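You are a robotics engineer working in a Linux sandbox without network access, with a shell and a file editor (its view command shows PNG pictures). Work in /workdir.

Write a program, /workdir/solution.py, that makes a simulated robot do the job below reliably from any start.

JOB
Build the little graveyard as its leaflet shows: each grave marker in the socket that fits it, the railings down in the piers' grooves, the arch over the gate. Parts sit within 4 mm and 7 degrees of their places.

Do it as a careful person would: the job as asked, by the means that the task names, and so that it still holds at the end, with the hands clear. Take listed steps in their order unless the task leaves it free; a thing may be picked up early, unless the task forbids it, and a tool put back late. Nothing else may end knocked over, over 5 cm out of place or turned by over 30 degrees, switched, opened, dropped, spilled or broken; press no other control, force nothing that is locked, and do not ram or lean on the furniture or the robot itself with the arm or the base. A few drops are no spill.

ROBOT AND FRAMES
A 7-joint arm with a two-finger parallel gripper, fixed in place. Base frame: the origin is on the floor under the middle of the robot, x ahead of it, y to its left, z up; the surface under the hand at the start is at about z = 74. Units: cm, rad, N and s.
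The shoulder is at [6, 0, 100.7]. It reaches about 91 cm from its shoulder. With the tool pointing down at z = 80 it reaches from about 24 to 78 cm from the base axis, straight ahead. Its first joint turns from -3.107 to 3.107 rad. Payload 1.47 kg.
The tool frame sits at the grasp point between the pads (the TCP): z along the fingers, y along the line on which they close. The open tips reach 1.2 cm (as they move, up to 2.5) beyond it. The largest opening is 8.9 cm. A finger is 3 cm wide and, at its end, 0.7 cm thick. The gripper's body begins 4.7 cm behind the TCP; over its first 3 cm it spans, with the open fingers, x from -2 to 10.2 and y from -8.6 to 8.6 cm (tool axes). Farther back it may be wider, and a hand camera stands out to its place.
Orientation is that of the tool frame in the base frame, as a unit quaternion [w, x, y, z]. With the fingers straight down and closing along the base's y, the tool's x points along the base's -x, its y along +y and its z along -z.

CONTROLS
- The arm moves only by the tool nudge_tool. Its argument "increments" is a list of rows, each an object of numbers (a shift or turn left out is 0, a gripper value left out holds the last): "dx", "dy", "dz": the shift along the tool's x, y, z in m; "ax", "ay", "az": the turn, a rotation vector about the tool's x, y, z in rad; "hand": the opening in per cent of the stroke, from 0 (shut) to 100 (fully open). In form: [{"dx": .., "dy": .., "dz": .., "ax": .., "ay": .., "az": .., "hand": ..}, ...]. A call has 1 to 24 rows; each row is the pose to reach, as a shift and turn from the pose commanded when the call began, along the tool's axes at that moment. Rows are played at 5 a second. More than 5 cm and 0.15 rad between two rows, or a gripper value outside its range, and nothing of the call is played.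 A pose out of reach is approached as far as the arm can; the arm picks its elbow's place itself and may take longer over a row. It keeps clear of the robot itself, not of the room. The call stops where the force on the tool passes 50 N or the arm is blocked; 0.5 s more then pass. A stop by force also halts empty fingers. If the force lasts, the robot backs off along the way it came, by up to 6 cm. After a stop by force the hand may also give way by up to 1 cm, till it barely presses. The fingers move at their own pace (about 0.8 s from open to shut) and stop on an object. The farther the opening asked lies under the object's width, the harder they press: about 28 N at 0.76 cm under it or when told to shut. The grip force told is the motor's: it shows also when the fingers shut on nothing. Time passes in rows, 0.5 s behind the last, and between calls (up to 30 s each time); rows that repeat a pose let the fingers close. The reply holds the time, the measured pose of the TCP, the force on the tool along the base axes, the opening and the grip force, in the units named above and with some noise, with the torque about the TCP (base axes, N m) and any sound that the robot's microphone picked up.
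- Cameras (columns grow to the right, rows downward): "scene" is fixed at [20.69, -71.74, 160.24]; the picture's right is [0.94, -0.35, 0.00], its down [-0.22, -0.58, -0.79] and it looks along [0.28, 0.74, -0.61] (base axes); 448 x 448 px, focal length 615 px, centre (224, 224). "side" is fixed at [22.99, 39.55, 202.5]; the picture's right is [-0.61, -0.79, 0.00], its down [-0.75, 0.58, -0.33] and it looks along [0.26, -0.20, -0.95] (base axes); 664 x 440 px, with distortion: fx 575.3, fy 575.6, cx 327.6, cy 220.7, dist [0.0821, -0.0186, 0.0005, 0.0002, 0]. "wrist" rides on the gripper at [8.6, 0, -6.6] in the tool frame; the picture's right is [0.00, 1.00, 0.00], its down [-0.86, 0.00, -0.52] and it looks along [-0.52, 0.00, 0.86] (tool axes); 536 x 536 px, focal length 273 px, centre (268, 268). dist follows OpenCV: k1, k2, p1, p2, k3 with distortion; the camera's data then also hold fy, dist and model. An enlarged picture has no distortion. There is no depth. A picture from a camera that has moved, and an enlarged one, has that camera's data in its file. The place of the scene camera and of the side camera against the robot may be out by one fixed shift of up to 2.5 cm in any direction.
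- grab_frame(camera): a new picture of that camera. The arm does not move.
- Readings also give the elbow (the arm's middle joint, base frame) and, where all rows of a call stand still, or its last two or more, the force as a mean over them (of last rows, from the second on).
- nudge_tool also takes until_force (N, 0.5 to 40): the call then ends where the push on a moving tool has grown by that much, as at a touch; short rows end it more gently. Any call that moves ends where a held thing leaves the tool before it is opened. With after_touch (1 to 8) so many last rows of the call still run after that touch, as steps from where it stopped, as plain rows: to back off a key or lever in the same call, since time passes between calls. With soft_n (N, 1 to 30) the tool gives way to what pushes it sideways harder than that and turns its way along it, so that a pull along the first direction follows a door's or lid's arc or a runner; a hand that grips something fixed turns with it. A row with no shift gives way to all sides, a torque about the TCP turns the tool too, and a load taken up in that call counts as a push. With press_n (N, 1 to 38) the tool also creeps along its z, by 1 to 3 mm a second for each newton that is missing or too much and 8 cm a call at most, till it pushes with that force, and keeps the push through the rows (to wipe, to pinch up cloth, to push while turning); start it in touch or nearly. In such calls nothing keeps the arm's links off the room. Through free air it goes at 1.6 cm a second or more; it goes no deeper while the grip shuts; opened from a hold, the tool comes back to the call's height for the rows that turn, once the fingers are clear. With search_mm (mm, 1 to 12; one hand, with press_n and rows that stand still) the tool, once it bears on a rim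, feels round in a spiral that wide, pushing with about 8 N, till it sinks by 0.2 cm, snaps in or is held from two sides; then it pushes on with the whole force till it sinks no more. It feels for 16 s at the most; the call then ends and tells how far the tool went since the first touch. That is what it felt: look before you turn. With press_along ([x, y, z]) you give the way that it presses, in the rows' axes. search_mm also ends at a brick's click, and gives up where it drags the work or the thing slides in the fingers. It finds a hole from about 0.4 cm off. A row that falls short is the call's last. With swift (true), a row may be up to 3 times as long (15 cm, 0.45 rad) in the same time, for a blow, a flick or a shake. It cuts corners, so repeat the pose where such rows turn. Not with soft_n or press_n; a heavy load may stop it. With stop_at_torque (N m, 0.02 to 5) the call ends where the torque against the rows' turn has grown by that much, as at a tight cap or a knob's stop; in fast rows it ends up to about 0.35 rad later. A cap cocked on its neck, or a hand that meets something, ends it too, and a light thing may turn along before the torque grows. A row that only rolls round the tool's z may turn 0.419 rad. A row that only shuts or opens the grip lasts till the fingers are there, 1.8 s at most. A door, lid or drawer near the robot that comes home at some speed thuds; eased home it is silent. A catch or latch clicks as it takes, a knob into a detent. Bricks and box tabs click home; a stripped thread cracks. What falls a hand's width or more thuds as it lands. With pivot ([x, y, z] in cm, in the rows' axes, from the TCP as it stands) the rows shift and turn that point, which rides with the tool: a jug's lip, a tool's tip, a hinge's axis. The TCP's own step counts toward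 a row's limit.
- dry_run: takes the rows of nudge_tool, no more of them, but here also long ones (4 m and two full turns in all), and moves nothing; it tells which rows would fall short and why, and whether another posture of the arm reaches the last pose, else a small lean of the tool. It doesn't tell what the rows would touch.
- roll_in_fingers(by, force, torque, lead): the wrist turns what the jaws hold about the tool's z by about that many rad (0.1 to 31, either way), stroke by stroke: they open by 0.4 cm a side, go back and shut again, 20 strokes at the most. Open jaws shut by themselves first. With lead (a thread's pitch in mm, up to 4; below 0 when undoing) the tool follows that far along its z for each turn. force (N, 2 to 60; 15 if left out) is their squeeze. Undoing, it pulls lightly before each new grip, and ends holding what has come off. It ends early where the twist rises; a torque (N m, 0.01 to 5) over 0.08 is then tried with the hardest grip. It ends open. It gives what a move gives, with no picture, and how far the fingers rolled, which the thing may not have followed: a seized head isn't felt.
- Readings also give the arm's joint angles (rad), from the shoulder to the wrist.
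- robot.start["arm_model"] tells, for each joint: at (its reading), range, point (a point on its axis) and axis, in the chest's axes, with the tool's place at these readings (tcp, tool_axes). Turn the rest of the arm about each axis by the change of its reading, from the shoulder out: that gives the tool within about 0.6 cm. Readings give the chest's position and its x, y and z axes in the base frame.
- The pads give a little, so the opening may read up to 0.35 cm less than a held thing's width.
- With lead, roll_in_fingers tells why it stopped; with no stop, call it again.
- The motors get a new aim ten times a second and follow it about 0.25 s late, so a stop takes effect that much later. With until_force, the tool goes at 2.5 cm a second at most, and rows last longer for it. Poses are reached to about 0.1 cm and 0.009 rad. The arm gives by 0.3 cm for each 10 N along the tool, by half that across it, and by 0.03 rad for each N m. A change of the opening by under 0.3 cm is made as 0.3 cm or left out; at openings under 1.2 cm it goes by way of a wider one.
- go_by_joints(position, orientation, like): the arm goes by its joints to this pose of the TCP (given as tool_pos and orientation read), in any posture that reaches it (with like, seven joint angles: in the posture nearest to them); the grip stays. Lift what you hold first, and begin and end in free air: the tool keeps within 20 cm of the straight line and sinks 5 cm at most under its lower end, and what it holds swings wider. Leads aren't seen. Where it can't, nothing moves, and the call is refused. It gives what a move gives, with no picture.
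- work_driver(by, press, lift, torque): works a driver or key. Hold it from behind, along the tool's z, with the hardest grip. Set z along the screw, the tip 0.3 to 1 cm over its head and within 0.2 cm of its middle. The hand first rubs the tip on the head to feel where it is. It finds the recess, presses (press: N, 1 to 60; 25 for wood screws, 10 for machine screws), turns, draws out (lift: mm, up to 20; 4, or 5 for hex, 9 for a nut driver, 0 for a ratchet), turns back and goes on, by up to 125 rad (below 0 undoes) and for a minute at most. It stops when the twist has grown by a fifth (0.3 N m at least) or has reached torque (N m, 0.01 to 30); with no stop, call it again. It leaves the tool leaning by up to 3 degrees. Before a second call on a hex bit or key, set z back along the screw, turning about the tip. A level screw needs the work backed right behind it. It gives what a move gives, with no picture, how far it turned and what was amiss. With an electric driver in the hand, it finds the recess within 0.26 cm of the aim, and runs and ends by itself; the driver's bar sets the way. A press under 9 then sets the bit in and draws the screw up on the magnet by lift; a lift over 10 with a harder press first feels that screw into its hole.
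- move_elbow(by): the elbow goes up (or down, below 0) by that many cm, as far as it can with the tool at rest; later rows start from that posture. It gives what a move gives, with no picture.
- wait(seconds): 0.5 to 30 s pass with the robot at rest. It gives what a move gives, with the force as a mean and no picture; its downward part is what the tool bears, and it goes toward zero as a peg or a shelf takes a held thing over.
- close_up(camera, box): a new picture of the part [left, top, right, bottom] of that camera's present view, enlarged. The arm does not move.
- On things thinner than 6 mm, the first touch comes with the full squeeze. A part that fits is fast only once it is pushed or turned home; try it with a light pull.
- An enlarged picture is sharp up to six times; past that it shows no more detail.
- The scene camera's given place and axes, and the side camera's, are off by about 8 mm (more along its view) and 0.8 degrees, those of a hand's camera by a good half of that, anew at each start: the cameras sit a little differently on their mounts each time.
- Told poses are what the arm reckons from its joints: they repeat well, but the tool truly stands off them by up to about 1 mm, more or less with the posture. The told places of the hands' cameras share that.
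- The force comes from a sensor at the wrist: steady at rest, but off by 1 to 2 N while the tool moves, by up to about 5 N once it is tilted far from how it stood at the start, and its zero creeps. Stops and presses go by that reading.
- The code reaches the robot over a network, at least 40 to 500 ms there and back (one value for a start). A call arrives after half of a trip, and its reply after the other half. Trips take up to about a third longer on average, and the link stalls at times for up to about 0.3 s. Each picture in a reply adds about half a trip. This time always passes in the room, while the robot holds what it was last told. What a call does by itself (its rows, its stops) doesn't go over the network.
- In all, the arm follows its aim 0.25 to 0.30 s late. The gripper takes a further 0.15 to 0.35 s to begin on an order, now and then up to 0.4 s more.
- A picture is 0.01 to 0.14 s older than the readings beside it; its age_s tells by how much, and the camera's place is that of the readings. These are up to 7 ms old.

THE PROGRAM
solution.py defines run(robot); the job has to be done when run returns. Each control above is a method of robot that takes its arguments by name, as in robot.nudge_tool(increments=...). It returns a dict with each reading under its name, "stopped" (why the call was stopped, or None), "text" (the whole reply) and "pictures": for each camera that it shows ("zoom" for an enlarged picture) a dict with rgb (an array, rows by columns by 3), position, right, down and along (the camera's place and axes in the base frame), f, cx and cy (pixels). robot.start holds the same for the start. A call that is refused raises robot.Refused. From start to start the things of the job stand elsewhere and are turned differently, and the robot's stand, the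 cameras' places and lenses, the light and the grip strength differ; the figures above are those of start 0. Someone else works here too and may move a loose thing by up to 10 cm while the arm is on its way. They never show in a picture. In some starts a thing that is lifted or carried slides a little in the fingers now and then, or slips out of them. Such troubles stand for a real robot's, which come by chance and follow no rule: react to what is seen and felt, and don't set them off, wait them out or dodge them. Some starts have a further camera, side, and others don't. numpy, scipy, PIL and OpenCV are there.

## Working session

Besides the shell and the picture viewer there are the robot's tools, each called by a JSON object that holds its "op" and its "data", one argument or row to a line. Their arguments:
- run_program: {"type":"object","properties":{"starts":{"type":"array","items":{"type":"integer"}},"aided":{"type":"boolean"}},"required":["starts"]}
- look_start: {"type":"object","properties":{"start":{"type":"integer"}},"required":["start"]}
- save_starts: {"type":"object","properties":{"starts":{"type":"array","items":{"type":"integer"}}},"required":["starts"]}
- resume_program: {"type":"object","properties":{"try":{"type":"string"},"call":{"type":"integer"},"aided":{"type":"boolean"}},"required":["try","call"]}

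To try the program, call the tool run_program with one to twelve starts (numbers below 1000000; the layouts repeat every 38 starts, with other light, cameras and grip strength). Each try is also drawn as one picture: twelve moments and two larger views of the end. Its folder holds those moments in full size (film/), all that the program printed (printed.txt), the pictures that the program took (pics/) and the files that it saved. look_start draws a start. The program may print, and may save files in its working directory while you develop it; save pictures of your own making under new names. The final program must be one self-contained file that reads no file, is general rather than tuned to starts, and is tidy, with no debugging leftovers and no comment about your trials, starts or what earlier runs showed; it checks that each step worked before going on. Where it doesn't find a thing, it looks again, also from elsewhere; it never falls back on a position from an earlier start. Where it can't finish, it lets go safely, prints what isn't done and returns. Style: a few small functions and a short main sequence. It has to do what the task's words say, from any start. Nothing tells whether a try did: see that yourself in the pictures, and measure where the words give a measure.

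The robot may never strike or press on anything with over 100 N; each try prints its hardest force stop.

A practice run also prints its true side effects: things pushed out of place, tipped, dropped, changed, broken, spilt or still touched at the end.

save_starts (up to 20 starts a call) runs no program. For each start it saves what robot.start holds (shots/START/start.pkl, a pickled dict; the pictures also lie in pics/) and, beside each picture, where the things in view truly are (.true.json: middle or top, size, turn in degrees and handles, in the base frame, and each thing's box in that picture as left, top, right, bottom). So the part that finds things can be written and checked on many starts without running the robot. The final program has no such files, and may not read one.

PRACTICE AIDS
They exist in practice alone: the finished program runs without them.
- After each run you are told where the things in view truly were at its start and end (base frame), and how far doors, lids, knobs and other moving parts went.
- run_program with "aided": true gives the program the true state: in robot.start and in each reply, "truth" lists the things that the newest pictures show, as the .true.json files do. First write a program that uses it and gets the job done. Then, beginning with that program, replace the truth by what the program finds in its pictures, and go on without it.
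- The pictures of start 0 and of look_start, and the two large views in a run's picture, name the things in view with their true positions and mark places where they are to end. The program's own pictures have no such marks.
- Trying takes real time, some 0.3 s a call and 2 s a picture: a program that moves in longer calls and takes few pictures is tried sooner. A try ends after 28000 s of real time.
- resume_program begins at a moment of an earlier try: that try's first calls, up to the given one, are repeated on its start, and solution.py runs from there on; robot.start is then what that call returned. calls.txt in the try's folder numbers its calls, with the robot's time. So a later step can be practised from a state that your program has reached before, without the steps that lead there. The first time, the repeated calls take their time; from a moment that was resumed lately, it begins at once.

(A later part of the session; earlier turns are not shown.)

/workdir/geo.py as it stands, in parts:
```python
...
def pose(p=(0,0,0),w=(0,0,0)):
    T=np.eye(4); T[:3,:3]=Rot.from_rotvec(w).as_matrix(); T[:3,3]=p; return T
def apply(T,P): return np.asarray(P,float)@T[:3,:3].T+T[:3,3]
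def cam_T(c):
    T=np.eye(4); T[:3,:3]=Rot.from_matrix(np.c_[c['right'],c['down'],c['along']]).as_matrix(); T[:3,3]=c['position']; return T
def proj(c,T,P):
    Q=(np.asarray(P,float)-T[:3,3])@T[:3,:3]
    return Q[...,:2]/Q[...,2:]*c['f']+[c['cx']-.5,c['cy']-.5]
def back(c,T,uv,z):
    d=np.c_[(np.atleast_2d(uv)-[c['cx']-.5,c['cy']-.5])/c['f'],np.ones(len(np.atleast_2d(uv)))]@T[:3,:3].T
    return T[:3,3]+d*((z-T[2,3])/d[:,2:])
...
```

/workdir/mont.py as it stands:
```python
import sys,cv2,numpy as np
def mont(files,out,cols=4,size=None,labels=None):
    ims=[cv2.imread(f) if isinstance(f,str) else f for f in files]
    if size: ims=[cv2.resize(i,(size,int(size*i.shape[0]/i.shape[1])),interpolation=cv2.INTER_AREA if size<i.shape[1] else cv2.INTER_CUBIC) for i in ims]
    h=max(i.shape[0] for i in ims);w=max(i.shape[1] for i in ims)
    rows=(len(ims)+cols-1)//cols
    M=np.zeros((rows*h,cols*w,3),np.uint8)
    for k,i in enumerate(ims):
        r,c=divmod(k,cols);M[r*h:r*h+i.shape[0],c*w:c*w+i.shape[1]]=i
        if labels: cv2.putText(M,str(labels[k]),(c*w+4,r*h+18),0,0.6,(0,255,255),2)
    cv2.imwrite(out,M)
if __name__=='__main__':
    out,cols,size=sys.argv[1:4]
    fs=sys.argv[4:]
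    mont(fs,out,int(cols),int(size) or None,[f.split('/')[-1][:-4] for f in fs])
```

View /workdir/v/a.png

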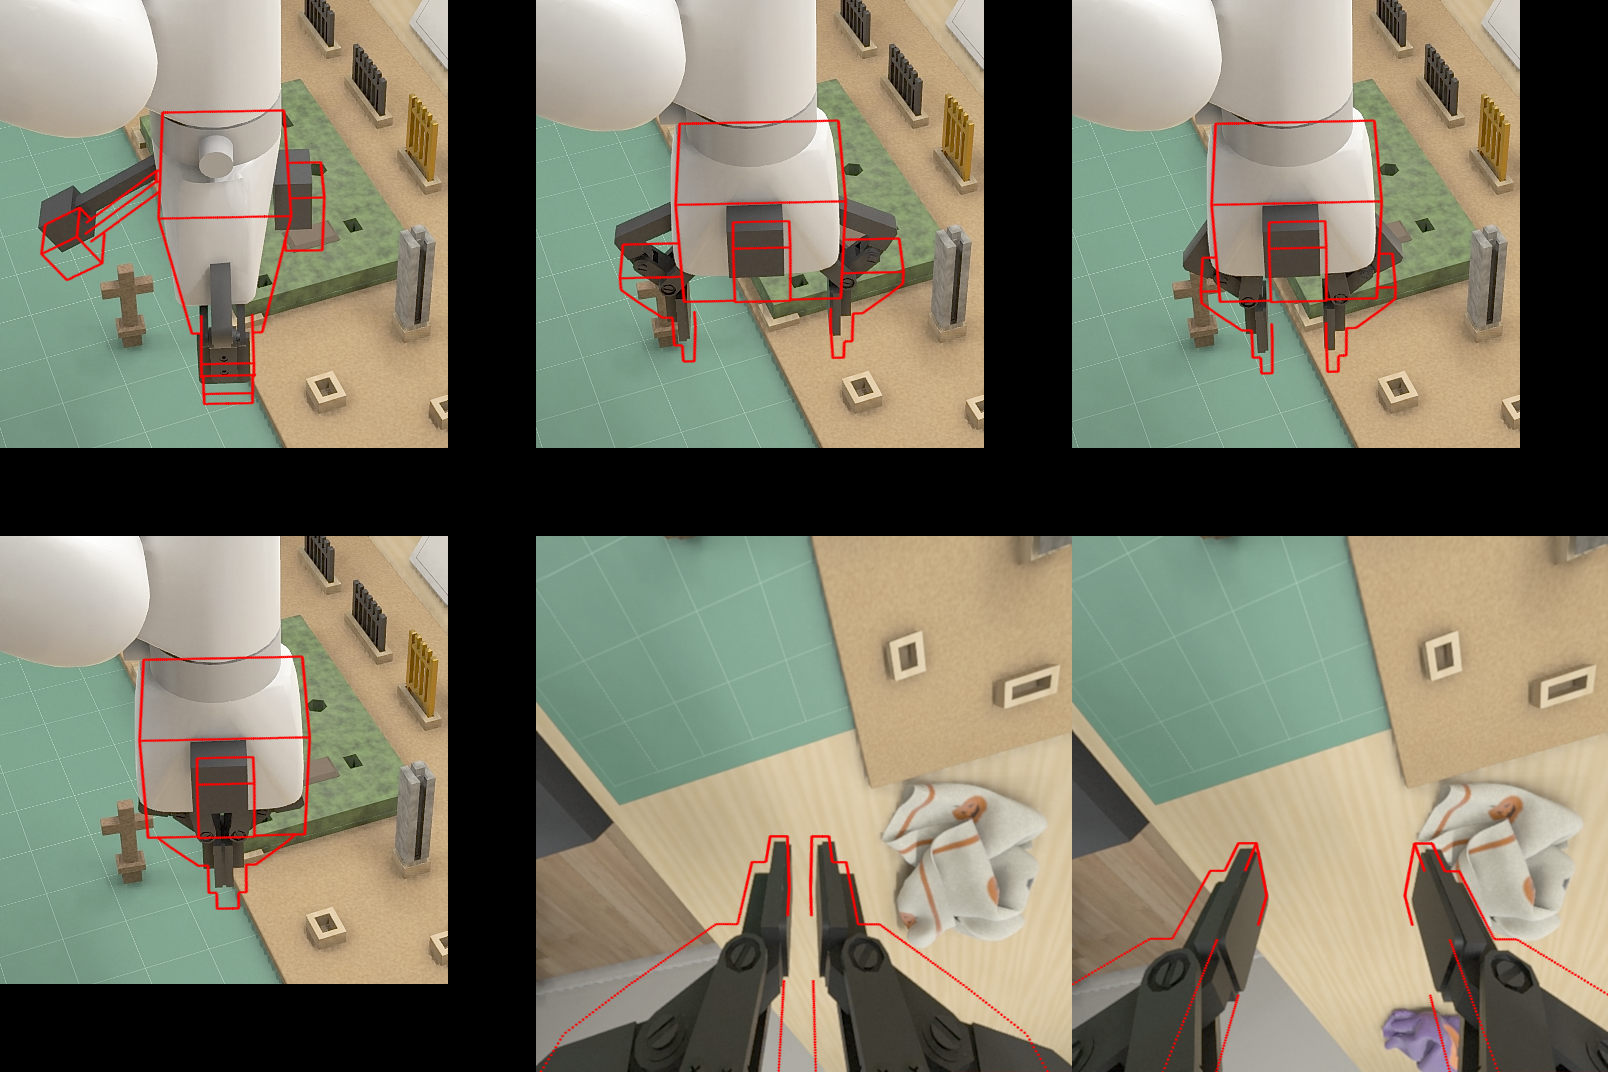

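```bash
cd /workdir; python3 - <<'E'
import pickle,numpy as np
from mont import mont
for s in range(38):
    st=pickle.load(open(f'shots/{s}/start.pkl','rb')); w=st['pictures']['wrist']
    if s<8 or 'dist' in w: print(s,w['f'],w['cx'],w['cy'],w.get('dist'),w['rgb'].shape,(w['position']-st['tool_pos']).round(2),w['along'],st['width'])
print(set(round(pickle.load(open(f'shots/{s}/start.pkl','rb'))['pictures']['wrist']['f']) for s in range(38)))
mont([f'shots/{s}/pics/000_wrist.png' for s in range(1,21)],'v/a.png',5,380,list(range(1,21)))
E
```

```text
0 273.2 268.0 268.0 None (536, 536, 3) [-8.46 -0.06  6.72] [ 5.184e-01 -4.000e-04 -8.551e-01] 8.88
1 273.2 268.0 268.0 None (536, 536, 3) [-8.83  0.11  6.69] [ 5.201e-01 -5.000e-04 -8.541e-01] 8.89
2 273.2 268.0 268.0 None (536, 536, 3) [-8.44  0.1   6.49] [ 0.5157  0.002  -0.8568] 8.89
3 273.2 268.0 268.0 None (536, 536, 3) [-8.62  0.11  6.72] [ 0.5167  0.0028 -0.8562] 8.88
4 273.2 268.0 268.0 None (536, 536, 3) [-8.64 -0.05  6.62] [ 5.168e-01 -5.000e-04 -8.561e-01] 8.87
5 273.2 268.0 268.0 None (536, 536, 3) [-8.6  -0.2   6.73] [ 0.5177 -0.0014 -0.8556] 8.87
6 273.2 268.0 268.0 None (536, 536, 3) [-8.54  0.1   6.72] [ 0.5157 -0.0011 -0.8567] 8.88
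7 273.2 268.0 268.0 None (536, 536, 3) [-8.82  0.02  6.72] [ 5.182e-01 -8.000e-04 -8.552e-01] 8.88
{273}
```

View /workdir/v/a.png

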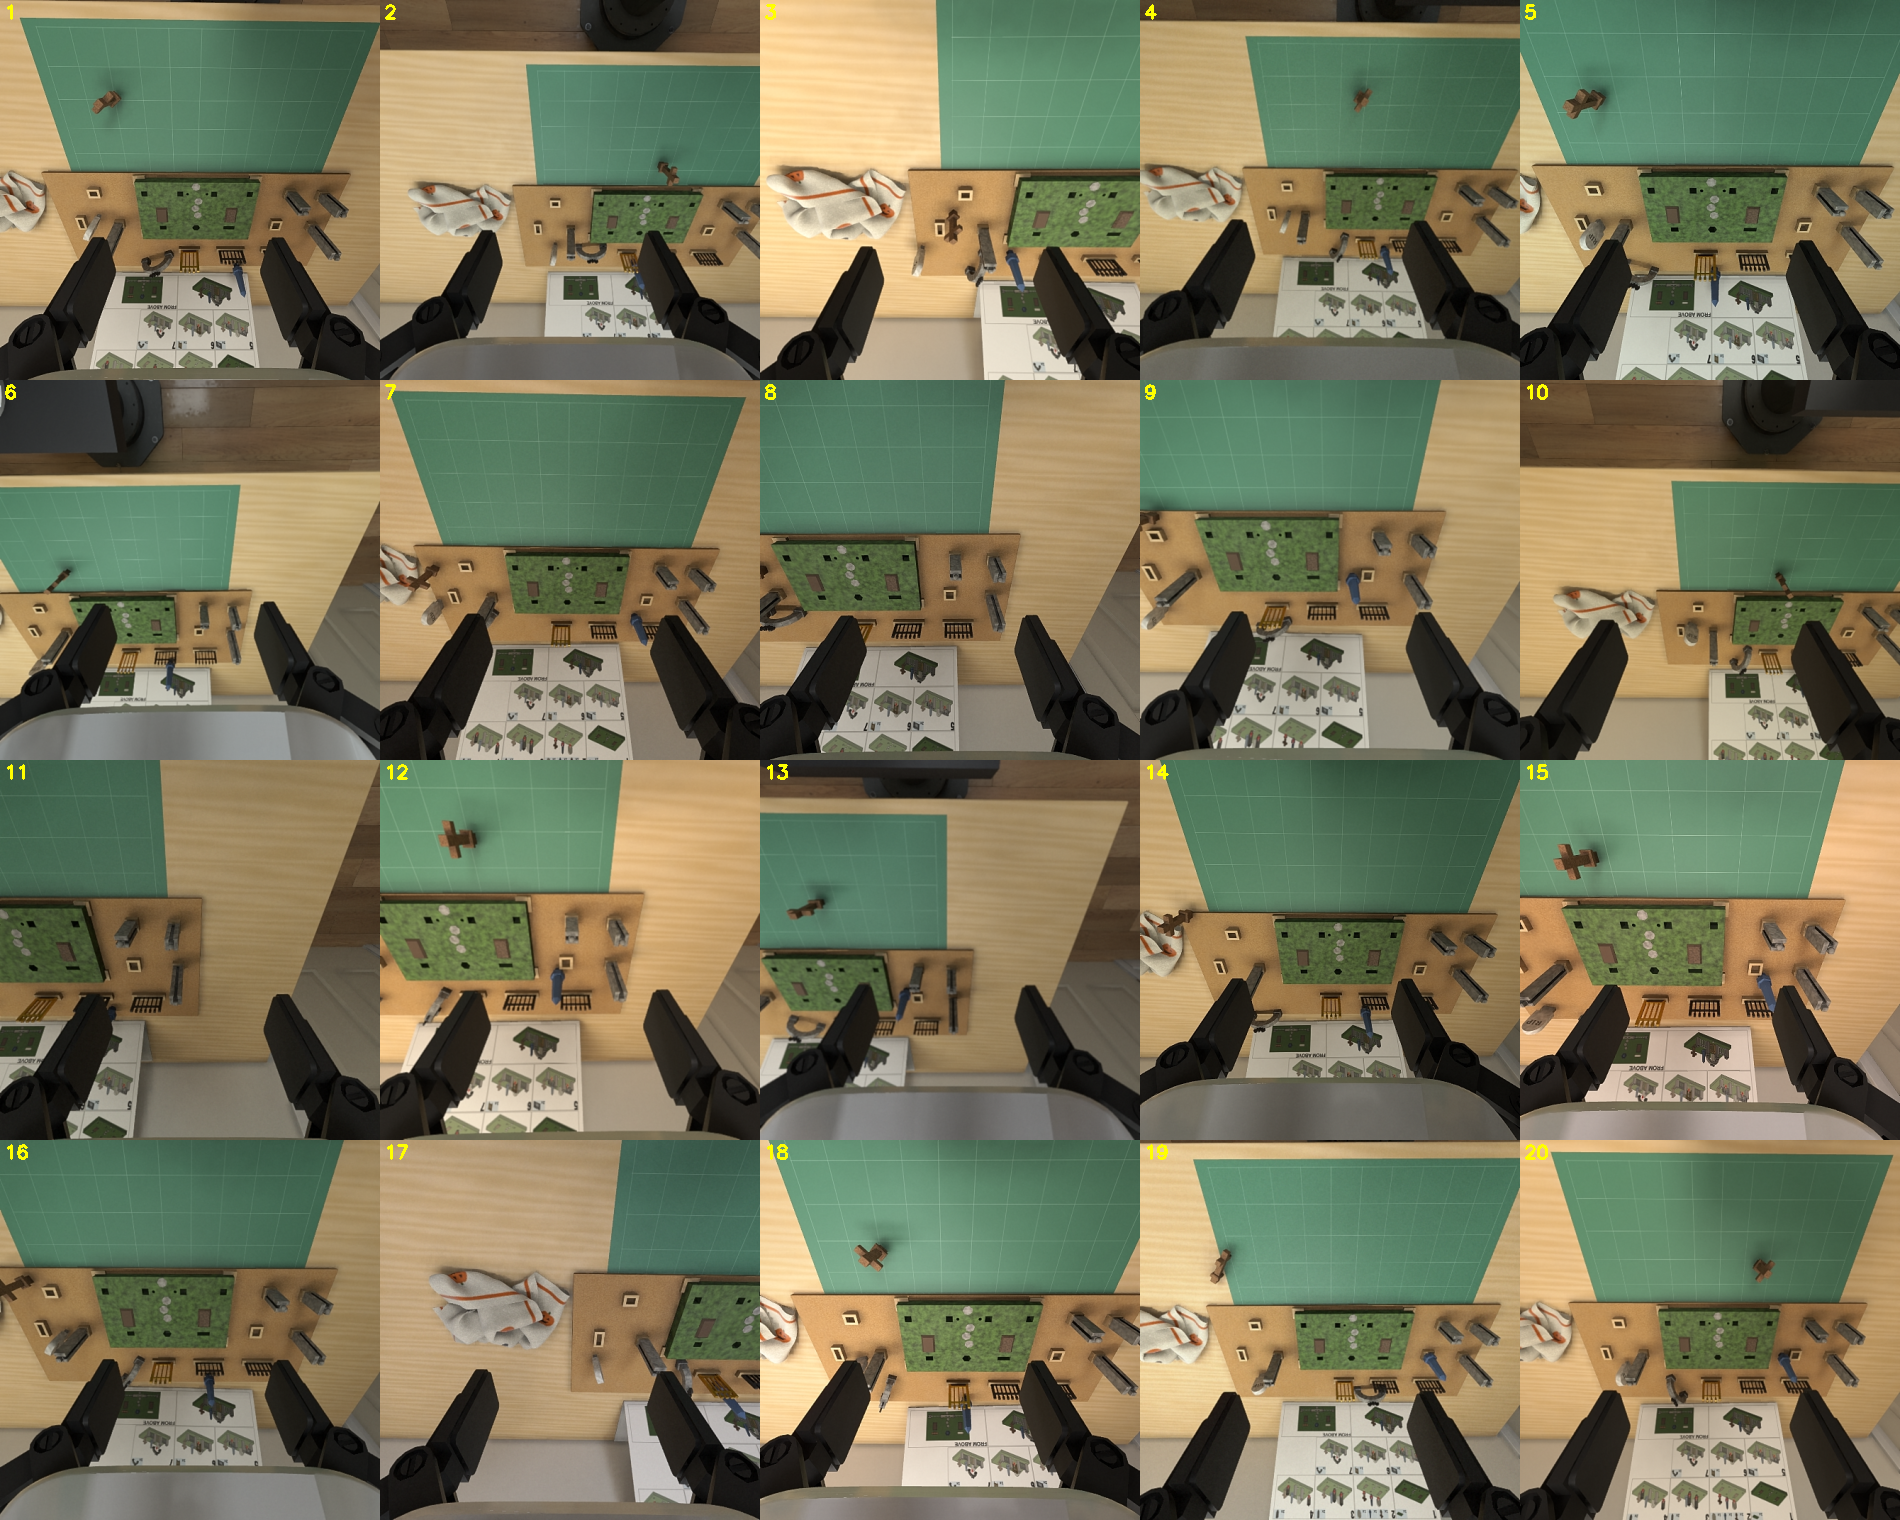

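```bash
cd /workdir; cat > fix.py <<'E'
from geo import *
import json
from mont import mont
L=pickle.load(open('runs/006_start0/log.pkl','rb')); cal=np.load('cal0.npy'); X=pose(cal[:3],cal[3:6])
G=pose(cal[6:9],[0,0,cal[9]])
def ortho(c,im,z,x0,x1,y0,y1,s):
    xs,ys=np.meshgrid(np.arange(x0,x1,1/s),np.arange(y1,y0,-1/s))
    uv=proj(c,cam_T(c)@X,apply(G,np.dstack([xs,ys,np.full_like(xs,z)]))).astype('f')
    o=cv2.remap(im,uv[...,0],uv[...,1],cv2.INTER_CUBIC)
    for x in range(int(x0),int(x1)+1):
        cv2.line(o,(int((x-x0)*s),0),(int((x-x0)*s),8 if x%5 else 20),(255,255,255))
    for y in range(int(y0),int(y1)+1):
        cv2.line(o,(0,int((y1-y)*s)),(8 if y%5 else 20,int((y1-y)*s)),(255,255,255))
    return o
a=ortho(L[6]['pic'],L[6]['pic']['rgb'][:,:,::-1].copy(),0,-15,15,-10,10,30)
def ld(p): return json.load(open(p+'.json')),cv2.imread(p+'.png')
c,im=ld('runs/007_start0/pics/'+sorted(f for f in __import__('os').listdir('runs/007_start0/pics') if 'wrist.png' in f)[-1][:-4])
b=ortho(c,im,-1,15,35,-12,8,30)
c,im=ld('runs/004_start0/pics/011_wrist')
d=ortho(c,im,-1,-30,-10,-10,10,30)
cv2.imwrite('v/a.png',np.hstack([a,b,d]))
c,im=ld('runs/004_start0/pics/003_wrist'); T=cam_T(c)@X
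for uv in [(174,198),(459,200),(171,405),(461,406)]:
    r=back(c,T,np.array(uv),0)[0]-T[:3,3]
    y=38 if uv[0]>300 else -4
    print(apply(np.linalg.inv(G),T[:3,3]+r*(y-T[1,3])/r[1]))
E
python3 fix.py
```

```text
[20.9579854  23.65857759 -2.80866106]
[-21.04198457  23.55761038  -2.61713026]
[20.95336795 38.15353498 23.65544233]
[-21.04663184  38.14620279  23.60823627]
```

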